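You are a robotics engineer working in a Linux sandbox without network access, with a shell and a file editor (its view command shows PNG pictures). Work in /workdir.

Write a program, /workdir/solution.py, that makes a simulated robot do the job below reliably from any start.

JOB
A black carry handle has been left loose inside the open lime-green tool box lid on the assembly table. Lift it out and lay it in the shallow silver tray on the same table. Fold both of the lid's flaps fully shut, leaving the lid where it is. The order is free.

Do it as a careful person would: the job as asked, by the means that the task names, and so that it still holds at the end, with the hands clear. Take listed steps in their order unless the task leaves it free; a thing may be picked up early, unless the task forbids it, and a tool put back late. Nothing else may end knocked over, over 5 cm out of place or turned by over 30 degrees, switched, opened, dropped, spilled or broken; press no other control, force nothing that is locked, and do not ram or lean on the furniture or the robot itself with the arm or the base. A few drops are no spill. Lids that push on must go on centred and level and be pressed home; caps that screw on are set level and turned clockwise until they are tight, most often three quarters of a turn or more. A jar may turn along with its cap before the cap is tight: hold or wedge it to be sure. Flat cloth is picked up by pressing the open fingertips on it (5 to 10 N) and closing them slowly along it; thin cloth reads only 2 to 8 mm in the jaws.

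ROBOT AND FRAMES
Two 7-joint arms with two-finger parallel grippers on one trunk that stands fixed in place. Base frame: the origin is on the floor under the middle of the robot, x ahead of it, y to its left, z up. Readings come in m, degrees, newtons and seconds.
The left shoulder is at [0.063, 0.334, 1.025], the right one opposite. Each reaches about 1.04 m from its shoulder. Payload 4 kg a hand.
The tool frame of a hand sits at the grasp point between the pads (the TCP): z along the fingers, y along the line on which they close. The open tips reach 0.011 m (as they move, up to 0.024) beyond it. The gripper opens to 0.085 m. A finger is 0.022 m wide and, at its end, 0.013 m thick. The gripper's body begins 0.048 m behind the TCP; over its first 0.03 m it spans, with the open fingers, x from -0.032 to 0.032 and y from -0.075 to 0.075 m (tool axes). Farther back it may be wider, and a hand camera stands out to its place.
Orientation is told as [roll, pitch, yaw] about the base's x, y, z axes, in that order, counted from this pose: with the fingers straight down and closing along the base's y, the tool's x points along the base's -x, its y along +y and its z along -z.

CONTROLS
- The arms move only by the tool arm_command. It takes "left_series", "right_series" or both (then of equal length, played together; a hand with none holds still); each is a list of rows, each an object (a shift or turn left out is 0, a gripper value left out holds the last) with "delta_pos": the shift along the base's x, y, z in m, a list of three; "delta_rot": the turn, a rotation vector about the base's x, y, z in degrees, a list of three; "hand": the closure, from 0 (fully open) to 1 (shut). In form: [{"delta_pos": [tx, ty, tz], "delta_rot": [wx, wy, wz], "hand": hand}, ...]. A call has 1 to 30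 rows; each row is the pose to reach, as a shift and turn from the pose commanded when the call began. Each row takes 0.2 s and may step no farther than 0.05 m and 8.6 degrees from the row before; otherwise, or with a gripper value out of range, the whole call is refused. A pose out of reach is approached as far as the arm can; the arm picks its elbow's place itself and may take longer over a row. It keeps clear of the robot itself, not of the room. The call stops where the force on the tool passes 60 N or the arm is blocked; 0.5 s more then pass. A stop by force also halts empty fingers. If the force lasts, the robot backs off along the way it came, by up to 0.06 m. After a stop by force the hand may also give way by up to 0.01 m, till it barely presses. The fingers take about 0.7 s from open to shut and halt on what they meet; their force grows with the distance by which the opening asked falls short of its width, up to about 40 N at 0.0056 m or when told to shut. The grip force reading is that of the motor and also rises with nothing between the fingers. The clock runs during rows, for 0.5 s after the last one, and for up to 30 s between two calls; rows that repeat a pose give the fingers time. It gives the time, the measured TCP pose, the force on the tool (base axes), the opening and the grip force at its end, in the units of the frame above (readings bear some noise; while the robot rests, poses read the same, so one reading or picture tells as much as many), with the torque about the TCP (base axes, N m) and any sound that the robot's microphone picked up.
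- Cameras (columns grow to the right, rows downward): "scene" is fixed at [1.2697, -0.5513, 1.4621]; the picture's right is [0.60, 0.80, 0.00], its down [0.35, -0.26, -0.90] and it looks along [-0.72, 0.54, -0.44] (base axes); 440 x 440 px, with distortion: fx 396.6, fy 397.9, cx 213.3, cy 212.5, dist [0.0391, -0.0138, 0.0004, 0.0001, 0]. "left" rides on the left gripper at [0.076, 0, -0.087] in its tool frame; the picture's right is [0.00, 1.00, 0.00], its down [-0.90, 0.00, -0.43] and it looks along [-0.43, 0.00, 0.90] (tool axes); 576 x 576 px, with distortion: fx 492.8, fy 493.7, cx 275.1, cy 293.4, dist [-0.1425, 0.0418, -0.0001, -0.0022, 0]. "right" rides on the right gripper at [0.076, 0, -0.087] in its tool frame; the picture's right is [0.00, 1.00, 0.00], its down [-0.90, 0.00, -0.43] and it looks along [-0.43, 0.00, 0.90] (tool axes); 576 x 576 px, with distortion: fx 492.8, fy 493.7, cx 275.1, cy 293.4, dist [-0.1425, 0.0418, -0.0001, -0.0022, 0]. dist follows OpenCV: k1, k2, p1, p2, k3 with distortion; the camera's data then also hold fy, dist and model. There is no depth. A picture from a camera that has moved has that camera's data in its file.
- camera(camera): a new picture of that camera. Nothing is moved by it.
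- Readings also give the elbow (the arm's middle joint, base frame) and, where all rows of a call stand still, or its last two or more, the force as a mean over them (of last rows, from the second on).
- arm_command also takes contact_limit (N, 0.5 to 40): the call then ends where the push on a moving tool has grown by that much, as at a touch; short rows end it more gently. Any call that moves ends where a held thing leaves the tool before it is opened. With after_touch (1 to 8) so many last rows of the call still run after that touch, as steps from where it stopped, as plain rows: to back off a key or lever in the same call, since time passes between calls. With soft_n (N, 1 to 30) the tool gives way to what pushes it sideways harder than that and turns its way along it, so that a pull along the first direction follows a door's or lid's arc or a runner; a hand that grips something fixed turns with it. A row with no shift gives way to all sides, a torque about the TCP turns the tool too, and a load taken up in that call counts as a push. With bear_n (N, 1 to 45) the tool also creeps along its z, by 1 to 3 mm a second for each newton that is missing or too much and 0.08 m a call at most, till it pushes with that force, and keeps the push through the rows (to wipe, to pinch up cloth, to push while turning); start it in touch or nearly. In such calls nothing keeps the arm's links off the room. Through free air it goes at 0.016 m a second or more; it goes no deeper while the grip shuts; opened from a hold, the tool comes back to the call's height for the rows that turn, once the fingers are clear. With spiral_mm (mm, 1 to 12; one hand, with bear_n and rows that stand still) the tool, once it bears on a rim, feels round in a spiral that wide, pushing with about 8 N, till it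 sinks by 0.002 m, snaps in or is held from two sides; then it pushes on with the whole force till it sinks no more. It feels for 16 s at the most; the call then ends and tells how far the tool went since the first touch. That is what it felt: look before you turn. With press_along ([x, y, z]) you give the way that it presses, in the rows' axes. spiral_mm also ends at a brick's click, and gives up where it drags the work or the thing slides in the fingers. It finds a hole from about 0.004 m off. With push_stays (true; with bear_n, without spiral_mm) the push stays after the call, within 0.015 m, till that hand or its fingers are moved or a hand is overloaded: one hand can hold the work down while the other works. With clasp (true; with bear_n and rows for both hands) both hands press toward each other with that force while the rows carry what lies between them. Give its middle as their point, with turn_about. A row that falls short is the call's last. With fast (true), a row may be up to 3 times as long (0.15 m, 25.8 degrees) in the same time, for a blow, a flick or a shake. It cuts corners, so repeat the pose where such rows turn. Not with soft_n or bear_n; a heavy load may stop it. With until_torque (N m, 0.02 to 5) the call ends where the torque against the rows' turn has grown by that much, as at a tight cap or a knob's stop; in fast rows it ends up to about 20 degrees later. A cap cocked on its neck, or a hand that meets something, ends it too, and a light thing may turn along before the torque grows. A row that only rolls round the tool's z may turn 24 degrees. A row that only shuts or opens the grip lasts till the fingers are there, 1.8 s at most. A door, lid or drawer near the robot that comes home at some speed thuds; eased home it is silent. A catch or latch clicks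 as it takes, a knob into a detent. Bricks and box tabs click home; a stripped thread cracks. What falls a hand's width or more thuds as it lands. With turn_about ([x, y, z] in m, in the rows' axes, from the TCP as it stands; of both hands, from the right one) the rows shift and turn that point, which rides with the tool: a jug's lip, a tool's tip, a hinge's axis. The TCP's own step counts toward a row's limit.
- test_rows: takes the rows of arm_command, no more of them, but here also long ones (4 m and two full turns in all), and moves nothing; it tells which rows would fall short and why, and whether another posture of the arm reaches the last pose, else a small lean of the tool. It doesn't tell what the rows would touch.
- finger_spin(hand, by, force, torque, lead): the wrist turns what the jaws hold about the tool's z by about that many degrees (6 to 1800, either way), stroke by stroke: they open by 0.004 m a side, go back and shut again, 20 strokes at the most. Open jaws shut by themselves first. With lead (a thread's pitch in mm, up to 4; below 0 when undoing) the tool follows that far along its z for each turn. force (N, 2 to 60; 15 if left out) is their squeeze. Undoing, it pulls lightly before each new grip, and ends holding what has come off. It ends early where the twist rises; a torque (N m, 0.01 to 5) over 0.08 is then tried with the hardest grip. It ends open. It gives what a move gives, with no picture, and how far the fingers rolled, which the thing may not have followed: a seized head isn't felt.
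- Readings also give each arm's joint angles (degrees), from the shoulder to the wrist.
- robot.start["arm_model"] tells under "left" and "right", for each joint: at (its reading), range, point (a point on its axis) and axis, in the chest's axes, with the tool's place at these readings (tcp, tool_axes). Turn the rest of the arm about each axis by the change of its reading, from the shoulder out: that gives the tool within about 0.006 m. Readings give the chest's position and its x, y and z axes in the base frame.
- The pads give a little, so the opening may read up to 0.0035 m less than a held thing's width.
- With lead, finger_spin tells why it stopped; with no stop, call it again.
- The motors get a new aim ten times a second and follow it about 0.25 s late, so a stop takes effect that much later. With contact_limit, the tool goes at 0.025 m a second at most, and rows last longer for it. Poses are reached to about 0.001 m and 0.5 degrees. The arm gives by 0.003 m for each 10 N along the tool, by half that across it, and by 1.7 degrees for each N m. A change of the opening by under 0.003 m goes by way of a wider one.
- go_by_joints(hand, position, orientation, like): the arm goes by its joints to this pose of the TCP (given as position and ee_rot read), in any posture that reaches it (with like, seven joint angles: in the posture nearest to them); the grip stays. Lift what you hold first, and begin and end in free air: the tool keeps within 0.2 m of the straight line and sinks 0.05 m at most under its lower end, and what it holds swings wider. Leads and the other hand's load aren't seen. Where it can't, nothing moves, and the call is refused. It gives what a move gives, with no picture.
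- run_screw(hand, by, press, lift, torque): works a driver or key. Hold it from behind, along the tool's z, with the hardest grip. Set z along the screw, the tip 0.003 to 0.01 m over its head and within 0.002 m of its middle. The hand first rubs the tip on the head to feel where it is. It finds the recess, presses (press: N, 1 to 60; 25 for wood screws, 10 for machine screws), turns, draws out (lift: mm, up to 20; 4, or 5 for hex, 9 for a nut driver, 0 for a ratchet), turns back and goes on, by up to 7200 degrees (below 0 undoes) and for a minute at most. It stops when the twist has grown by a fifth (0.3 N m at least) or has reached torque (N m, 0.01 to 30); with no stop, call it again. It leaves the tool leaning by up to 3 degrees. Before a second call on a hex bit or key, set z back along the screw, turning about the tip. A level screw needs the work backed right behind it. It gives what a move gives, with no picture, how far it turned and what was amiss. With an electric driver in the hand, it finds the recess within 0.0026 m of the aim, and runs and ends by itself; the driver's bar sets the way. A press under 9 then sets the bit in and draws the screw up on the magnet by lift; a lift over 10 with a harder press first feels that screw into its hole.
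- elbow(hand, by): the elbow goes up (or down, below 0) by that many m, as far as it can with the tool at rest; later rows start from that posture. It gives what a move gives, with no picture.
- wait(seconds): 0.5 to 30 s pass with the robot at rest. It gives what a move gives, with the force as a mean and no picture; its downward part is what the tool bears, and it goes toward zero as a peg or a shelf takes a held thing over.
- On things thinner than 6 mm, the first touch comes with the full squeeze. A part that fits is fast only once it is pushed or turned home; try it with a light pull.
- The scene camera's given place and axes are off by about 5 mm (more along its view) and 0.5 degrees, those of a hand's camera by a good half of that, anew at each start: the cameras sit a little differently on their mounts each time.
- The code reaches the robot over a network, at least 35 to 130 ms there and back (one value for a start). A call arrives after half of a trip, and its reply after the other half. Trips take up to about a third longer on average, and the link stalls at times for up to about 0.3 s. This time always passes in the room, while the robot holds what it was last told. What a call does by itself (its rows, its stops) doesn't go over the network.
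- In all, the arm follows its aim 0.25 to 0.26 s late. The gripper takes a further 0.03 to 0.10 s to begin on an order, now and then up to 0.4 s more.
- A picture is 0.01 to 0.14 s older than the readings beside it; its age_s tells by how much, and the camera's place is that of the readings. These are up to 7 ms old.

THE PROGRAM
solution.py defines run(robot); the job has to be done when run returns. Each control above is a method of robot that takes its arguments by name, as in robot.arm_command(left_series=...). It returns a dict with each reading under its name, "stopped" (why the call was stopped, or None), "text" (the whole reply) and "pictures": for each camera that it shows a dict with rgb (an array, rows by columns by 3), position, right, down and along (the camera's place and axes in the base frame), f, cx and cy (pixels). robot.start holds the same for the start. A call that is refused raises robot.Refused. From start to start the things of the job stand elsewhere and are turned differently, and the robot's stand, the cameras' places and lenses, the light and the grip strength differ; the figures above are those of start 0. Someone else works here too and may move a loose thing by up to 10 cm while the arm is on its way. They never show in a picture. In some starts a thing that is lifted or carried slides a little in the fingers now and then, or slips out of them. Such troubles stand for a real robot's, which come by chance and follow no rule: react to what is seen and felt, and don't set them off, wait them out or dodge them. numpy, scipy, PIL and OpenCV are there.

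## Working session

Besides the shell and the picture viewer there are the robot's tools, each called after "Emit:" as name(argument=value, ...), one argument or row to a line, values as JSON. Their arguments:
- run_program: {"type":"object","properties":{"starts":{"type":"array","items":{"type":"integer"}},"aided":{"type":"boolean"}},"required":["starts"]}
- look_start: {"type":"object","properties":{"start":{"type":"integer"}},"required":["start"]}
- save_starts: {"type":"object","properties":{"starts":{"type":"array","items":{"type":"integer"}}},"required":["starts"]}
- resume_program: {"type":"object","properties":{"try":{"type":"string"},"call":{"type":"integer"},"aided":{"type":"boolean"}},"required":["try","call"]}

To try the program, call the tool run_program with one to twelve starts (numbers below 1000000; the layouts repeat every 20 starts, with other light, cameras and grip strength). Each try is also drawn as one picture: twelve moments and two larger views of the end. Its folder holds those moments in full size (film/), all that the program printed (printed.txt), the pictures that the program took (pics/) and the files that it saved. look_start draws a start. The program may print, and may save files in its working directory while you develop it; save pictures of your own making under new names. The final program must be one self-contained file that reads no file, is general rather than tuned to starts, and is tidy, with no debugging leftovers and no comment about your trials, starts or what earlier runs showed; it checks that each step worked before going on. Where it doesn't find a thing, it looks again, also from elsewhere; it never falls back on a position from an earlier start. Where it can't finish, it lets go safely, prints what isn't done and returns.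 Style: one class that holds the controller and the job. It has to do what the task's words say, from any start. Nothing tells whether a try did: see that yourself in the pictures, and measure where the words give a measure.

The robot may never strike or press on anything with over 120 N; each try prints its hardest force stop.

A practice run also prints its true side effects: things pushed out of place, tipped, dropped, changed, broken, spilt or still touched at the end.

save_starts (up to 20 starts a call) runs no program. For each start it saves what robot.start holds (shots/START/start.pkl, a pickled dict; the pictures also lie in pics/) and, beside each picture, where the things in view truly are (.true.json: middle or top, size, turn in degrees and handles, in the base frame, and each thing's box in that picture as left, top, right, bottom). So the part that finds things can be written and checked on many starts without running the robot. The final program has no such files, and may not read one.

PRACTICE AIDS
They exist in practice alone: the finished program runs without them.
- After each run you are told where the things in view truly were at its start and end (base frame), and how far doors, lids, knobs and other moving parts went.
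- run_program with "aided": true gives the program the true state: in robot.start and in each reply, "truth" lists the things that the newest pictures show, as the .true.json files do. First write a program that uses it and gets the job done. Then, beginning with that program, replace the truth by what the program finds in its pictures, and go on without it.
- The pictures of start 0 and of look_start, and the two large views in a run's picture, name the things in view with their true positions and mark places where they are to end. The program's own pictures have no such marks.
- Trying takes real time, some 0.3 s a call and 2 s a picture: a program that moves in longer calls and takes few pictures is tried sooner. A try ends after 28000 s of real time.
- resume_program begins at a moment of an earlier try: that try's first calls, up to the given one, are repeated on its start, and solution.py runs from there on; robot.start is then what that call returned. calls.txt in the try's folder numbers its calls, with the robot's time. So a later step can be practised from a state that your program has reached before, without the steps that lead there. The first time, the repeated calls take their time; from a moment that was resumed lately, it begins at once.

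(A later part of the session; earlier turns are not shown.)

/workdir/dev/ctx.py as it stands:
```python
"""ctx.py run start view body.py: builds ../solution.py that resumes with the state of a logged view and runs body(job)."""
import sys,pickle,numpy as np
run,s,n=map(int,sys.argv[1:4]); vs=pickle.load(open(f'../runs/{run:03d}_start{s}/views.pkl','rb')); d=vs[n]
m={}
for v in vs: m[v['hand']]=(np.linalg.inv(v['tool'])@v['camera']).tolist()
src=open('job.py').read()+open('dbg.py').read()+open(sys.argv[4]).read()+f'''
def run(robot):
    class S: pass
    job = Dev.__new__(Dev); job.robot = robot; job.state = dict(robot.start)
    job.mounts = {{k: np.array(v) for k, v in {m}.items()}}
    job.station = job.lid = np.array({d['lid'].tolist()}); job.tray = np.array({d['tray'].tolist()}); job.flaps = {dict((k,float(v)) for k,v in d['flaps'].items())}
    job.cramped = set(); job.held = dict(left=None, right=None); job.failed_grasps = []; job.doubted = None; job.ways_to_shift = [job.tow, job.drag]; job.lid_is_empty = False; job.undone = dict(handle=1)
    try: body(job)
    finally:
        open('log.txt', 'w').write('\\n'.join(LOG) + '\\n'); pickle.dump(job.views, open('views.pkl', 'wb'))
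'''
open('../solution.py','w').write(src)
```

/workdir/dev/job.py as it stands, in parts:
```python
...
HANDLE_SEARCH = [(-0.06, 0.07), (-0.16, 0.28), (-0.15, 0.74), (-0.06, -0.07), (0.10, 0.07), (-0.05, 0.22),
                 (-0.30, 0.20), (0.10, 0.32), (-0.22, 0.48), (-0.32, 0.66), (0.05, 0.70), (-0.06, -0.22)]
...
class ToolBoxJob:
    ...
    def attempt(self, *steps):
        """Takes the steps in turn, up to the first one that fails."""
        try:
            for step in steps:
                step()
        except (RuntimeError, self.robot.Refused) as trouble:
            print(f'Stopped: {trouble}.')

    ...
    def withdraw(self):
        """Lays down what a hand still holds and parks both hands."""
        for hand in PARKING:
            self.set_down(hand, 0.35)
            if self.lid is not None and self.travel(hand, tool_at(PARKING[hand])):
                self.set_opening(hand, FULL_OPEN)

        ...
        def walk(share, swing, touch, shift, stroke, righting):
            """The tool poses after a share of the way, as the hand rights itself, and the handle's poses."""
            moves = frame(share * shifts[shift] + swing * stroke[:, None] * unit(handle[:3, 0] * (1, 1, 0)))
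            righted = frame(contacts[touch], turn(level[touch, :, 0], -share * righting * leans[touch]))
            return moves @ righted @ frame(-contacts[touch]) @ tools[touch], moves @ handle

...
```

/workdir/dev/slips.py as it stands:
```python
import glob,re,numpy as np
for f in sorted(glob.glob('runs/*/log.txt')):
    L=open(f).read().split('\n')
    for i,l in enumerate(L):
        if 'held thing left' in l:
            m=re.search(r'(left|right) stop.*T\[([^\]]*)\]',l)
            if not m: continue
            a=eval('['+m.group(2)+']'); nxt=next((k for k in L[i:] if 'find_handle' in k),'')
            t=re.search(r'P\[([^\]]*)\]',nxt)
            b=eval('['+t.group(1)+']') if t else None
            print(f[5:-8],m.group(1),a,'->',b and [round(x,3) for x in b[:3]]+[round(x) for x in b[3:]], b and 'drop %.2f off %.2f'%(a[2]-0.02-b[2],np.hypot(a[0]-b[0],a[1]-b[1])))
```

```bash
cd /workdir; python3 dev/slips.py; cat dev/b9.py
```

```text
016_start3 right [-0.04, 0.055, 1.033, -1, -9, 20] -> [-0.067, 0.081, 0.97, 0, 0, 175] drop 0.04 off 0.04
016_start3 right [-0.069, 0.078, 1.113, -4, -2, 24] -> [-0.069, 0.096, 0.976, -2, 3, 4] drop 0.12 off 0.02
017_start0 right [-0.16, 0.319, 0.932, 0, 0, 23] -> [-0.169, 0.312, 0.862, -100, 0, 3] drop 0.05 off 0.01
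017_start0 left [-0.181, 0.293, 1.104, 3, -14, 7] -> [-0.187, 0.24, 0.864, -90, 0, 172] drop 0.22 off 0.05
017_start3 left [-0.124, 0.305, 1.161, 0, -18, -16] -> [-0.133, 0.271, 0.871, 0, 0, -2] drop 0.27 off 0.04
017_start3 left [-0.11, 0.272, 0.938, -2, -8, -5] -> [-0.062, 0.152, 0.957, -58, 0, 180] drop -0.04 off 0.13
021_start3 left [-0.094, 0.761, 1.202, -5, -26, -21] -> [-0.108, 0.653, 0.871, -180, 0, 131] drop 0.31 off 0.11
021_start9 left [-0.235, 0.659, 1.189, 0, -22, 15] -> [-0.223, 0.667, 0.864, 90, 0, 139] drop 0.31 off 0.01
021_start9 left [-0.22, 0.702, 0.928, -36, 3, 7] -> [-0.226, 0.683, 0.864, 90, 0, 149] drop 0.04 off 0.02
022_start13 right [-0.08, 0.013, 1.197, 0, -22, 24] -> [-0.033, 0.074, 0.97, 180, 0, 167] drop 0.21 off 0.08
022_start8 right [-0.171, 0.286, 0.986, 0, 0, 19] -> [-0.191, 0.29, 0.863, -90, 0, 169] drop 0.10 off 0.02
022_start8 left [-0.201, 0.347, 1.14, -8, -23, -4] -> [-0.219, 0.322, 0.864, 90, 0, 45] drop 0.26 off 0.03
025_start13 right [-0.062, 0.058, 1.033, 0, 0, 20] -> [-0.061, 0.072, 0.97, 0, 0, -3] drop 0.04 off 0.01
033_start12 right [-0.166, 0.292, 0.962, 0, 0, 20] -> [-0.17, 0.401, 0.871, -180, 0, -1] drop 0.07 off 0.11
033_start12 left [-0.1, 0.367, 0.938, -87, -8, 30] -> [-0.172, 0.388, 0.871, -180, 0, -2] drop 0.05 off 0.07
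033_start12 left [-0.217, 0.343, 1.081, 2, 0, 0] -> [-0.204, 0.316, 0.864, -90, 0, 35] drop 0.20 off 0.03
033_start13 left [-0.208, 0.422, 1.173, 0, -22, 11] -> [-0.119, 0.418, 0.864, 90, 0, 48] drop 0.29 off 0.09
033_start16 right [-0.183, 0.268, 1.024, 0, 0, 20] -> [-0.191, 0.341, 0.871, -180, 0, 25] drop 0.13 off 0.07
033_start3 right [-0.162, 0.303, 0.935, 0, 0, 20] -> [-0.215, 0.394, 0.868, 124, 0, 39] drop 0.05 off 0.11
033_start3 left [-0.207, 0.265, 1.087, 0, -17, 8] -> [-0.143, 0.255, 0.871, -180, 0, -3] drop 0.20 off 0.06
035_start104 left [-0.163, 0.324, 1.144, 0, -20, 0] -> [-0.146, 0.323, 0.871, 0, 0, 5] drop 0.25 off 0.02
035_start13 right [-0.126, 0.134, 1.199, 0, -22, 20] -> [-0.049, 0.067, 0.963, -90, 0, -2] drop 0.22 off 0.10
035_start13 left [-0.167, 0.351, 1.166, -1, -22, -2] -> [-0.124, 0.436, 0.864, -90, 0, 12] drop 0.28 off 0.10
039_start13 right [-0.185, 0.22, 1.16, 38, -22, 4] -> [-0.171, 0.37, 0.871, 180, 0, 89] drop 0.27 off 0.15
042_start111 right [-0.173, 0.289, 1.019, 0, -12, 14] -> [-0.164, 0.37, 0.863, -90, 0, 6] drop 0.14 off 0.08
042_start114 left [-0.17, 0.767, 1.127, 10, -10, -13] -> [-0.159, 0.792, 0.868, 90, 0, 26] drop 0.24 off 0.03
042_start16 right [-0.111, 0.022, 1.138, 0, 0, 20] -> [-0.08, 0.083, 0.962, -90, 0, 7] drop 0.16 off 0.07
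042_start16 right [-0.153, 0.087, 1.158, -60, -2, 17] -> None None
043_start111 left [-0.074, 0.712, 1.201, -4, -22, 7] -> [-0.105, 0.662, 0.864, -90, 0, 160] drop 0.32 off 0.06
043_start114 left [-0.16, 0.309, 1.148, 0, -18, 0] -> [-0.162, 0.322, 0.863, -90, 0, 2] drop 0.26 off 0.01
043_start3 left [-0.106, 0.765, 1.109, -37, -22, 16] -> [-0.105, 0.914, 0.887, 172, -9, -3] drop 0.20 off 0.15
043_start8 right [-0.126, 0.021, 1.159, 0, 0, 20] -> [-0.068, 0.078, 0.962, 90, 0, 174] drop 0.18 off 0.08
043_start8 right [-0.207, 0.287, 0.982, 67, -2, 9] -> [-0.137, 0.263, 0.884, 101, 15, 61] drop 0.08 off 0.07
043_start8 left [-0.148, 0.252, 0.968, -124, 10, -21] -> [-0.178, 0.315, 0.863, 90, 0, 1] drop 0.08 off 0.07
044_start116 left [-0.214, 0.313, 1.188, 0, -21, 16] -> [-0.148, 0.451, 0.863, 90, 0, 20] drop 0.30 off 0.15
044_start117 right [-0.118, 0.034, 1.158, 0, 0, 12] -> [-0.082, 0.096, 0.97, -180, 0, 0] drop 0.17 off 0.07
044_start117 right [-0.118, 0.309, 1.049, -89, -3, 8] -> [-0.175, 0.266, 0.871, -180, 0, 174] drop 0.16 off 0.07
044_start16 left [-0.159, 0.309, 0.924, 0, 0, 16] -> [-0.158, 0.317, 0.871, 0, 0, 0] drop 0.03 off 0.01
044_start3 right [-0.158, 0.305, 0.942, 0, 0, 20] -> [-0.172, 0.336, 0.863, -90, 0, 39] drop 0.06 off 0.03
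044_start3 left [-0.205, 0.314, 0.941, -141, 3, 9] -> [-0.174, 0.335, 0.863, -90, 0, 36] drop 0.06 off 0.04
044_start3 left [-0.188, 0.314, 0.94, 34, -2, 14] -> [-0.181, 0.324, 0.863, -90, 0, 47] drop 0.06 off 0.01
052_start116 right [-0.062, 0.057, 1.033, -1, 0, 16] -> [-0.061, 0.077, 0.971, 0, 0, -3] drop 0.04 off 0.02
052_start116 right [-0.121, 0.176, 1.139, -1, 0, 12] -> [-0.075, 0.083, 0.97, 0, 0, 0] drop 0.15 off 0.10
052_start117 right [-0.161, 0.311, 0.932, 0, 0, 8] -> [-0.174, 0.338, 0.871, -180, 0, 50] drop 0.04 off 0.03
052_start8 right [-0.16, 0.266, 1.035, 0, -7, 23] -> [-0.158, 0.36, 0.871, -180, 0, 38] drop 0.14 off 0.09
052_start8 left [-0.119, 0.72, 0.945, 120, -1, -9] -> [-0.272, 0.727, 0.871, -180, 0, 25] drop 0.05 off 0.15
053_start127 right [-0.156, 0.306, 0.915, 0, 0, 20] -> [-0.155, 0.326, 0.871, 0, 0, 4] drop 0.02 off 0.02
055_start131 right [-0.063, 0.068, 1.059, 0, -6, 20] -> [-0.064, 0.091, 0.97, 0, 0, 170] drop 0.07 off 0.02
055_start135 right [-0.117, 0.157, 1.161, 0, 0, 20] -> [-0.073, 0.086, 0.97, 0, 0, 7] drop 0.17 off 0.08
055_start135 right [-0.113, 0.091, 1.161, 6, -22, 24] -> [-0.066, 0.083, 0.971, 0, 0, 171] drop 0.17 off 0.05
055_start136 right [-0.076, 0.05, 1.139, 0, 0, 20] -> [-0.062, 0.095, 0.97, -180, 0, 0] drop 0.15 off 0.05
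055_start136 left [-0.093, 0.233, 1.183, 73, -21, -19] -> [-0.208, 0.261, 0.864, -90, 0, 145] drop 0.30 off 0.12
055_start136 left [-0.223, 0.281, 1.094, -34, -18, 0] -> [-0.316, 0.265, 0.889, 94, -20, 146] drop 0.18 off 0.09

def run(robot):
    j = Dev(robot); j.get_ready(); j.find_station(); out=[]
    e=np.array([-0.30,0.5423,1.03]); j.set_opening('left',0)
    for yaw in (0,-45,-90):
        for roll,back in ((35,0.10),(40,0.14),(50,0.18),(55,0.22),(58,0.26)):
            R=tool_at((0,0,0,yaw,0,roll))[:3,:3]; n=turn(X,float(roll))@Y
            T=lambda d: j.station@frame(e+d*n+back*R[:,2],R)
            if not j.travel('left',T(0.10)): out.append(f'{yaw} {back} no way'); continue
            free=j.slide('left',T(0.036),guard=3,step=0.004)
            q=placed(np.linalg.inv(j.tool('left'))@j.station,[e])[0]
            out.append(f"{yaw} {back} free={free} r={np.hypot(*q[:2]):.4f} z={q[2]:.3f} tq={j.state['left_wrist_torque']}")
            j.slide('left',T(0.10))
    open('log.txt','w').write('\n'.join(out+LOG))
```

```bash
cd /workdir; for r in 049 050 051; do echo == $r; awk '/^def body/,/^def run/' runs/${r}_start118/solution.py | cut -c1-220; cat runs/${r}_start118/log.txt | grep find_handle | cut -c1-150; done; ./lg 042 114 | tail -12; ls runs/042_start114/film
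```

```text
== 049
def body(j):
    j.lid_is_empty=True; j.undone={'handle':1,1:1,-1:1}
    H=j.find_handle(placed(j.lid,[(-0.16,0.31,0.87)])[0]); p=j.plan_transfer(H); h=p['hand']
    assert j.pick(p,0.007); j.ease_out(h); j.travel(h,frame(OFFSET)@p['place'])
    j.set_opening(h,0.06); j.held[h]=None; j.call('wait',seconds=1.5)
    j.find_tray(); H=j.find_handle(j.tray[:3,3]+0.02*Z); LOG.append(f'in tray {j.in_tray(H)}')
    p=j.plan_transfer(H); assert j.pick(p,0.007); j.ease_out(h); j.travel(h,frame(0.16*Z)@j.tool(h)); j.call('wait',seconds=1.5)
    j.travel(h,j.hover(h,p['place'])); j.set_down(h,0.06); j.withdraw()

def run(robot):
#4 v2 find_handle -> P[-0.1581, 0.31, 0.871, 0.0, -0.0, 0.4] q=0.78 TRUE [-0.1578, 0.3102, 0.871] yaw -90.0 tilt 0 [6s]
#28 v7 find_handle -> P[0.0105, 0.6487, 0.8751, 0.0, 0.1, 31.8] q=0.75 TRUE [0.011, 0.6493, 0.875] yaw -58.0 tilt 0 [7s]
== 050
def body(j):
    j.lid_is_empty=True; j.undone={'handle':1,1:1,-1:1}
    H=j.find_handle(placed(j.lid,[(-0.16,0.31,0.87)])[0]); p=j.plan_transfer(H); h=p['hand']
    assert j.pick(p,0.007); j.ease_out(h); j.travel(h,frame(OFFSET)@p['place'])
    j.set_opening(h,0.06); j.held[h]=None; j.call('wait',seconds=1.5)
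    j.find_tray(); H=j.find_handle(j.tray[:3,3]+(-0.25,0.08,0.02)); LOG.append(f'in tray {j.in_tray(H)}')
    p=j.plan_transfer(H); assert j.pick(p,0.007); j.ease_out(h); pass
    j.travel(h,j.hover(h,p['place'])); j.set_down(h,0.06); j.withdraw()

def run(robot):
#4 v2 find_handle -> P[-0.1583, 0.3101, 0.871, 0.0, -0.0, 0.4] q=0.69 TRUE [-0.1578, 0.3102, 0.871] yaw -90.0 tilt 0 [6s]
#23 v7 find_handle -> P[-0.2559, 0.7813, 0.8713, 0.0, -0.0, 2.1] q=0.81 TRUE [-0.2551, 0.7811, 0.871] yaw -88.0 tilt 0 [5s]
== 051
def body(j):
    j.lid_is_empty=True; j.undone={'handle':1,1:1,-1:1}
    H=j.find_handle(placed(j.lid,[(-0.16,0.31,0.87)])[0]); p=j.plan_transfer(H); h=p['hand']
    assert j.pick(p,0.007); j.ease_out(h); j.travel(h,frame((0,0,0.05))@p['place'])
    j.set_opening(h,0.06); j.held[h]=None; j.call('wait',seconds=1.5); j.withdraw()

def run(robot):
#4 v2 find_handle -> P[-0.1582, 0.3102, 0.8711, 0.1, 0.0, 0.4] q=0.69 TRUE [-0.1578, 0.3102, 0.871] yaw -90.0 tilt 0 [5s]
#50 v14 travel(left,T[-0.137,0.793,0.93,31,2,3]) -> False 
#50 v14 deliver -> [0.587,0.482,0.874] 
#55 v16 find_handle -> P[-0.1594,0.7923,0.8675,89.9,0.0,25.9] q=0.74 TRUE [-0.1601,0.7927,0.868] yaw 116.0 tilt 94
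#57 v17 find_tray P[-0.1378,0.7941,0.854,0.0,0.0,30.1] TRUE [-0.1381,0.7938,0.858] yaw -149.0 tilt 0
#57 v17 plan_transfer -> {hand=left grasp=T[-0.153,0.78,0.888,26,0,0] o=0.039 w=0.015 grip_cost=0.125 place=T[-0.131,0.782,0.888,30,0,0] to_tray=True cost=2.132} 
   #69 t=162.5 left stop=F T[-0.132,0.789,0.9,30,0,0] F=[0.2,0.3,0.3]
#71 v20 deliver -> [0.615,0.519,0.874] 
#76 v22 find_handle -> P[-0.1379,0.7995,0.8675,90.2,0.0,30.2] q=0.77 TRUE [-0.1381,0.7998,0.868] yaw 120.0 tilt 94
#78 v23 find_tray P[-0.138,0.7941,0.854,0.0,0.0,30.1] TRUE [-0.1391,0.7938,0.858] yaw -149.0 tilt 0
#84 v25 find_lid [ 0.753  -0.2791] -0.05 (90.864,88.373) TRUE [ 0.752 -0.28 ] 91.0 88.0
#100 v27 find_lid [ 0.7528 -0.278 ] -0.17 (0.000,88.625) TRUE [ 0.752 -0.279] -0.0 88.0
end t=273.3 calls=114 undone=[] cpu=66ls: cannot access 'runs/042_start114/film': No such file or directory
```

```bash
cd /workdir; grep -n "OFFSET *=" runs/049_start118/solution.py runs/050_start118/solution.py; ls runs/042_start114; for r in 021_start3 021_start9 043_start111 043_start3; do echo $r; ls runs/$r | tr '\n' ' '; done
```

```text
runs/049_start118/solution.py:1307:OFFSET=(0,0,0.16)
runs/050_start118/solution.py:1307:OFFSET=(-0.25,0.08,0.14)
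calls.txt
film.png
log.txt
printed.txt
solution.py
views.pkl
021_start3
calls.txt film.png log.txt printed.txt solution.py views.pkl 021_start9
calls.txt film.png log.txt printed.txt solution.py views.pkl 043_start111
calls.txt film.png log.txt printed.txt solution.py views.pkl 043_start3
calls.txt film.png log.txt printed.txt solution.py 
```

View /workdir/runs/055_start133/film.png

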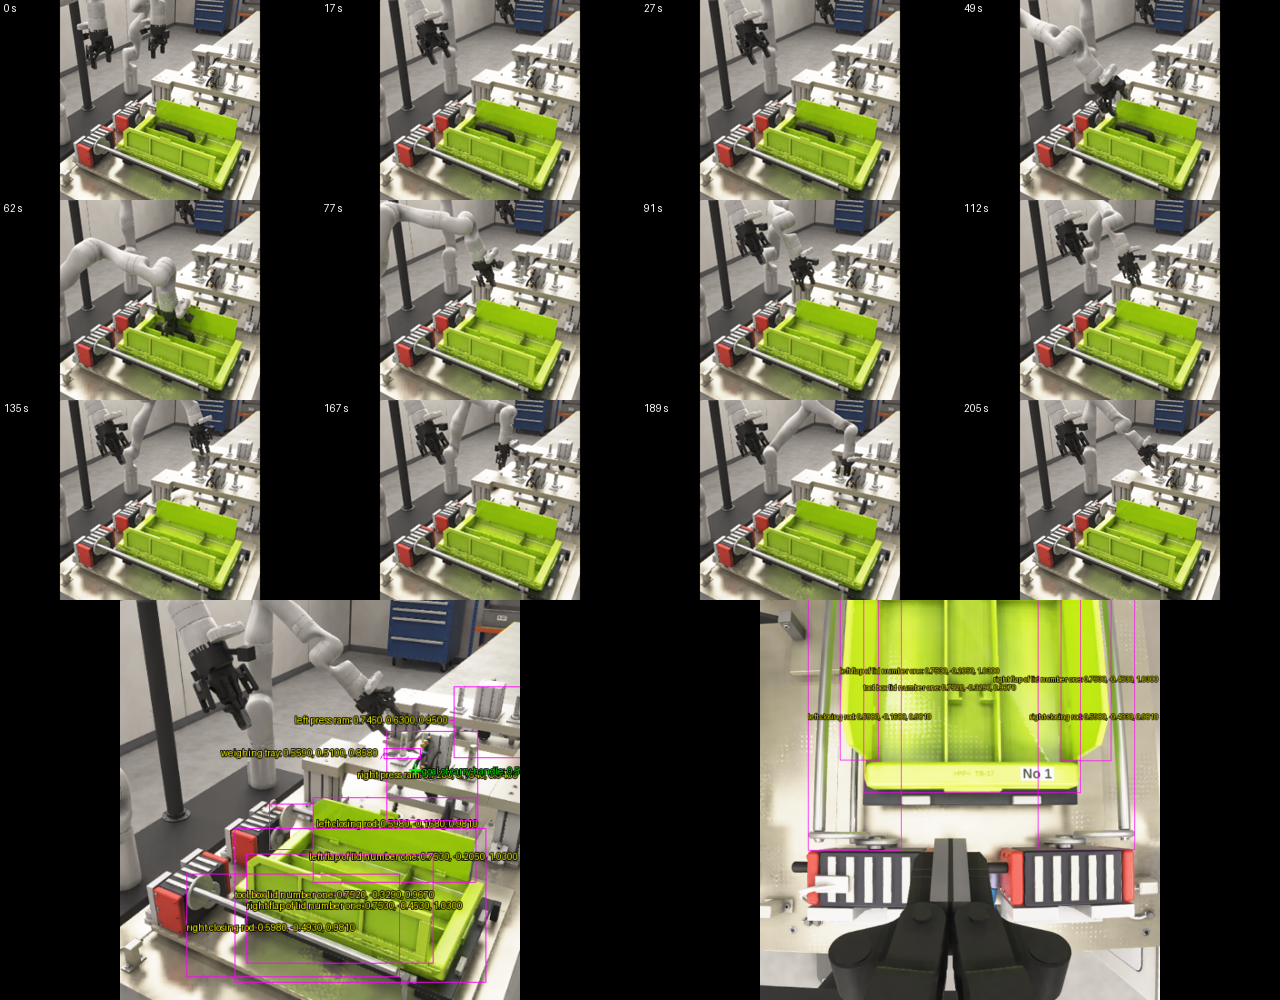

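```bash
cd /workdir; ./lg 043 111 | cut -c1-150 | sed -n 1,20p; ./lg 021 3 | cut -c1-150 | grep -n "left th\|find_h"; ./lg 021 9 | cut -c1-150 | grep -n "left th\|find_h"
```

```text
#11 v3 find_lid [ 0.7519 -0.2303] 0.07 (91.030,88.026) TRUE [ 0.752 -0.23 ] 91.0 88.0
#16 v5 find_tray P[-0.015,0.8134,0.854,0.0,0.0,174.9] TRUE [-0.0159,0.8143,0.858] yaw 175.0 tilt 0
#21 v7 find_handle -> P[-0.0617,0.075,0.9703,0.2,0.1,-0.1] q=0.72 TRUE [-0.0618,0.0754,0.97] yaw -90.0 tilt 0
#21 v7 plan_transfer -> {hand=right grasp=T[-0.062,0.07,0.992,0,0,20] o=0.038 w=0.029 grip_cost=6.946 place=T[-0.16,0.306,0.892,0,0,20] to_tray=False 
   #33 t=77.8 right stop=F T[-0.162,0.306,0.894,0,0,20] F=[-0.1,-1.0,2.6]
#35 v9 deliver -> [0.587,0.07,0.87] 
#38 v10 find_tray P[-0.015,0.8138,0.854,0.0,0.0,174.9] TRUE [-0.0159,0.8143,0.858] yaw 175.0 tilt 0
#42 v12 find_handle -> P[-0.1631,0.3117,0.871,0.1,0.0,0.1] q=0.70 TRUE [-0.1635,0.3115,0.871] yaw -90.0 tilt 0
#42 v12 plan_transfer -> {hand=left grasp=T[-0.164,0.311,0.888,0,-8,8] o=0.052 w=0.028 grip_cost=1.086 place=T[-0.016,0.813,0.892,-5,-9,7] to_tray=Tru
   #53 t=137.1 left stop=the held thing left th ['heard: thud,thud'] T[-0.074,0.712,1.201,-4,-22,7] F=[-0.5,1.0,-0.4]
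#53 v14 travel(left,T[-0.016,0.813,0.937,-5,-9,7]) -> False 
#53 v14 deliver -> [0.68,0.482,0.87] 
#56 v15 find_tray P[-0.0151,0.8139,0.854,0.0,0.0,174.9] TRUE [-0.0159,0.8143,0.858] yaw 175.0 tilt 0
#60 v17 find_handle -> P[-0.1047,0.662,0.8635,-90.2,0.0,160.2] q=0.69 TRUE [-0.1051,0.6624,0.864] yaw 70.0 tilt 94
#60 v17 plan_transfer -> {hand=left grasp=T[-0.112,0.649,0.884,-20,-9,1] o=0.040 w=0.016 grip_cost=3.738 place=T[-0.019,0.801,0.891,-5,-8,-2] to_tray=
   #71 t=180.1 left stop=F T[-0.019,0.8,0.888,-5,-8,-2] F=[-0.4,-0.5,0.3]
#73 v19 deliver -> [0.731,0.584,0.874] 
#76 v20 find_tray P[-0.0156,0.8135,0.854,0.0,0.0,174.9] TRUE [-0.0159,0.8143,0.858] yaw 175.0 tilt 0
#80 v22 find_handle -> P[-0.0139,0.8099,0.8674,-89.7,0.1,174.5] q=0.78 TRUE [-0.0139,0.8103,0.868] yaw 85.0 tilt 94
#86 v24 find_lid [ 0.7518 -0.2298] 0.07 (90.727,88.225) TRUE [ 0.752 -0.23 ] 91.0 88.0
3:#21 v7 find_handle -> P[-0.0609,0.0757,0.9701,0.1,0.0,0.0] q=0.77 TRUE [-0.0606,0.0753,0.97] yaw -90.0 tilt 0
7:#38 v11 find_handle -> P[-0.1574,0.3094,0.871,0,0.0,-0.3] q=0.72 TRUE [-0.1566,0.3093,0.871] yaw -90.0 tilt 0
9:   #48 t=121.2 left stop=the held thing left th ['heard: thud,thud'] T[-0.094,0.761,1.202,-5,-26,-21] F=[-1.0,0.6,0.6]
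14:#53 v15 find_handle -> P[-0.1084,0.6526,0.8711,-179.9,0.0,131.1] q=0.76 TRUE [-0.1086,0.6523,0.871] yaw -139.0 tilt 180
18:#74 v20 find_handle -> P[0.049,0.8625,0.875,-180.0,0,139.9] q=0.82 TRUE [0.0494,0.8623,0.875] yaw 50.0 tilt 180
3:#21 v7 find_handle -> P[-0.0609,0.075,0.97,0.0,0.0,0.0] q=0.83 TRUE [-0.061,0.0751,0.97] yaw -90.0 tilt 0
7:#39 v11 find_handle -> P[-0.1607,0.3148,0.871,-0.1,0,-0.6] q=0.82 TRUE [-0.16,0.3152,0.871] yaw -91.0 tilt 0
10:   #49 t=124.7 left stop=the held thing left th [] T[-0.235,0.659,1.189,0,-22,15] F=[-0.5,1.1,-1.0]
15:#54 v15 find_handle -> P[-0.2227,0.6671,0.8635,90.0,0,138.9] q=0.77 TRUE [-0.2229,0.6672,0.864] yaw 49.0 tilt 94
18:   #66 t=163.1 left stop=the held thing left th [] T[-0.22,0.702,0.928,-36,3,7] F=[-0.7,-0.1,1.0]
23:#71 v20 find_handle -> P[-0.2259,0.6826,0.8635,90.0,0,149.3] q=0.74 TRUE [-0.2259,0.6832,0.864] yaw 59.0 tilt 94
28:#93 v26 find_handle -> P[-0.2277,0.8518,0.8675,89.8,0.0,80.2] q=0.75 TRUE [-0.2279,0.8522,0.868] yaw -10.0 tilt 94
```

```bash
cd /workdir; printf 'def run(robot):\n    robot.wait(seconds=1)\n' > solution.py
```

```text
(no output)
```

Emit:
resume_program(
  try="043_start111",
  call=80,
)

```text
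start 111: the program ran to its end; ended at 198 s after 1 calls; force stops 0; side effects: none; picture: runs/056_start111/film.png
truly, at the start (base frame, m): carry handle middle [0.69, -0.155, 0.97], turned -90.0 degrees; weighing tray top [0.735, 0.584, 0.854], turned 175.0 degrees; left flap of lid number one middle [0.753, -0.105, 1.03], turned to 91.0 degrees (shut 0.0, open 98.0); right flap of lid number one middle [0.753, -0.353, 1.03], turned to 88.0 degrees (shut 0.0, open 98.0); left closing rod middle [0.598, -0.068, 0.981], turned to -0.0 degrees (shut 0.0, open 80.0); right closing rod middle [0.598, -0.393, 0.981], turned to -0.0 degrees (shut 0.0, open 80.0)
truly, at the end (base frame, m): carry handle middle [0.664, 0.522, 0.864], turned 72.0 degrees; weighing tray top [0.737, 0.59, 0.854], turned 172.0 degrees; left flap of lid number one middle [0.753, -0.105, 1.03], turned to 91.0 degrees (shut 0.0, open 98.0); right flap of lid number one middle [0.753, -0.353, 1.03], turned to 88.0 degrees (shut 0.0, open 98.0); weighing tray middle [0.737, 0.59, 0.858], turned 172.0 degrees; right press ram middle [0.728, 0.264, 0.948], slid to 0.0 (shut 0.0, open 0.05); left press ram middle [0.745, 0.73, 0.95], slid to 0.0 (shut 0.0, open 0.05); right closing rod middle [0.598, -0.393, 0.981], turned to -0.0 degrees (shut 0.0, open 80.0); left closing rod middle [0.598, -0.068, 0.981], turned to -0.0 degrees (shut 0.0, open 80.0); tool box lid number one middle [0.752, -0.229, 0.967], turned -90.0 degrees
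truly, parts that move: left flap of lid number one turns from 0 (shut) to 98 (open) degrees: 91 at the start, 91 to 91 on the way, 91 at the end; right flap of lid number one turns from 0 (shut) to 98 (open) degrees: 88 at the start, 88 to 88 on the way, 88 at the end; left closing rod turns from 0 (shut) to 80 (open) degrees: -0 at the start, -0 to -0 on the way, -0 at the end; right closing rod turns from 0 (shut) to 80 (open) degrees: -0 at the start, -0 to -0 on the way, -0 at the end; left press ram slides from 0 (shut) to 50 (open) mm: 0 at the start, 0 to 0 on the way, 0 at the end; right press ram slides from 0 (shut) to 50 (open) mm: 0 at the start, 0 to 0 on the way, 0 at the end
```

Emit:
resume_program(
  try="021_start3",
  call=74,
)

```text
refused: try: one of 053_start129, 053_start128, 054_start117, 055_start133, 055_start132, 055_start131, 055_start130, 055_start134, 055_start137, 055_start135, 055_start136, 056_start111
```

```bash
cd /workdir; tail -3 runs/056_start111/calls.txt; wc -l runs/056_start111/calls.txt; cd dev; cat > b12.py <<'EOF'
def body(j):
    HANDLE_SEARCH[0]=(-0.09,0.75); j.lid_is_empty=True; j.undone={'handle':1,1:1,-1:1}
    j.attempt(j.move_handle); j.withdraw()
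EOF
python3 ctx.py 43 111 21 b12.py
```

```text
79 196.7 s arm_command
80 196.8 s camera
81 198.3 s wait
81 runs/056_start111/calls.txt
```

Emit:
resume_program(
  try="056_start111",
  call=81,
)

```text
start 111: the program ran to its end; ended at 267 s after 27 calls; force stops 0; side effects: none; picture: runs/057_start111/film.png
truly, at the start (base frame, m): carry handle middle [0.69, -0.155, 0.97], turned -90.0 degrees; weighing tray top [0.735, 0.584, 0.854], turned 175.0 degrees; left flap of lid number one middle [0.753, -0.105, 1.03], turned to 91.0 degrees (shut 0.0, open 98.0); right flap of lid number one middle [0.753, -0.353, 1.03], turned to 88.0 degrees (shut 0.0, open 98.0); left closing rod middle [0.598, -0.068, 0.981], turned to -0.0 degrees (shut 0.0, open 80.0); right closing rod middle [0.598, -0.393, 0.981], turned to -0.0 degrees (shut 0.0, open 80.0)
truly, at the end (base frame, m): carry handle middle [0.733, 0.583, 0.868], turned 85.0 degrees; weighing tray top [0.737, 0.59, 0.854], turned 172.0 degrees; left flap of lid number one middle [0.753, -0.105, 1.03], turned to 91.0 degrees (shut 0.0, open 98.0); right flap of lid number one middle [0.753, -0.353, 1.03], turned to 88.0 degrees (shut 0.0, open 98.0); right closing rod middle [0.598, -0.393, 0.981], turned to -0.0 degrees (shut 0.0, open 80.0); left closing rod middle [0.598, -0.068, 0.981], turned to -0.0 degrees (shut 0.0, open 80.0); tool box lid number one middle [0.752, -0.229, 0.967], turned -90.0 degrees
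truly, parts that move: left flap of lid number one turns from 0 (shut) to 98 (open) degrees: 91 at the start, 91 to 91 on the way, 91 at the end; right flap of lid number one turns from 0 (shut) to 98 (open) degrees: 88 at the start, 88 to 88 on the way, 88 at the end; left closing rod turns from 0 (shut) to 80 (open) degrees: -0 at the start, -0 to -0 on the way, -0 at the end; right closing rod turns from 0 (shut) to 80 (open) degrees: -0 at the start, -0 to -0 on the way, -0 at the end; right press ram slides from 0 (shut) to 50 (open) mm: 0 at the start, 0 to 0 on the way, 0 at the end; left press ram slides from 0 (shut) to 50 (open) mm: 0 at the start, 0 to 0 on the way, 0 at the end
```

```bash
cd /workdir/dev; python3 - <<'EOF'
import ast,re,collections
s=open('job.py').read(); t=ast.parse(s)
names=collections.Counter(re.findall(r'[A-Za-z_][A-Za-z_0-9]*',s))
for n in ast.walk(t):
    if isinstance(n,(ast.FunctionDef,)) and names[n.name]<2: print('unused def',n.name)
    if isinstance(n,ast.Name) and isinstance(n.ctx,ast.Store) and names[n.id]<2: print('unused',n.id)
    if isinstance(n,ast.alias) and names[(n.asname or n.name)]<2: print('unused import',n.name)
for f in ast.walk(t):
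    if isinstance(f,ast.FunctionDef):
        st={n.id for n in ast.walk(f) if isinstance(n,ast.Name) and isinstance(n.ctx,ast.Store)}|{a.arg for a in f.args.args}
        ld={n.id for n in ast.walk(f) if isinstance(n,ast.Name) and isinstance(n.ctx,ast.Load)}
        if st-ld-{'_','self'}: print(f.name,st-ld-{'_','self'})
L=[len(l) for l in s.split('\n')]; print(sum(l>120 for l in L),sum(l>130 for l in L),max(L))
EOF
cp job.py ../solution.py; cp job.py job_058.py
```

```text
unused def __init__
49 12 137
```

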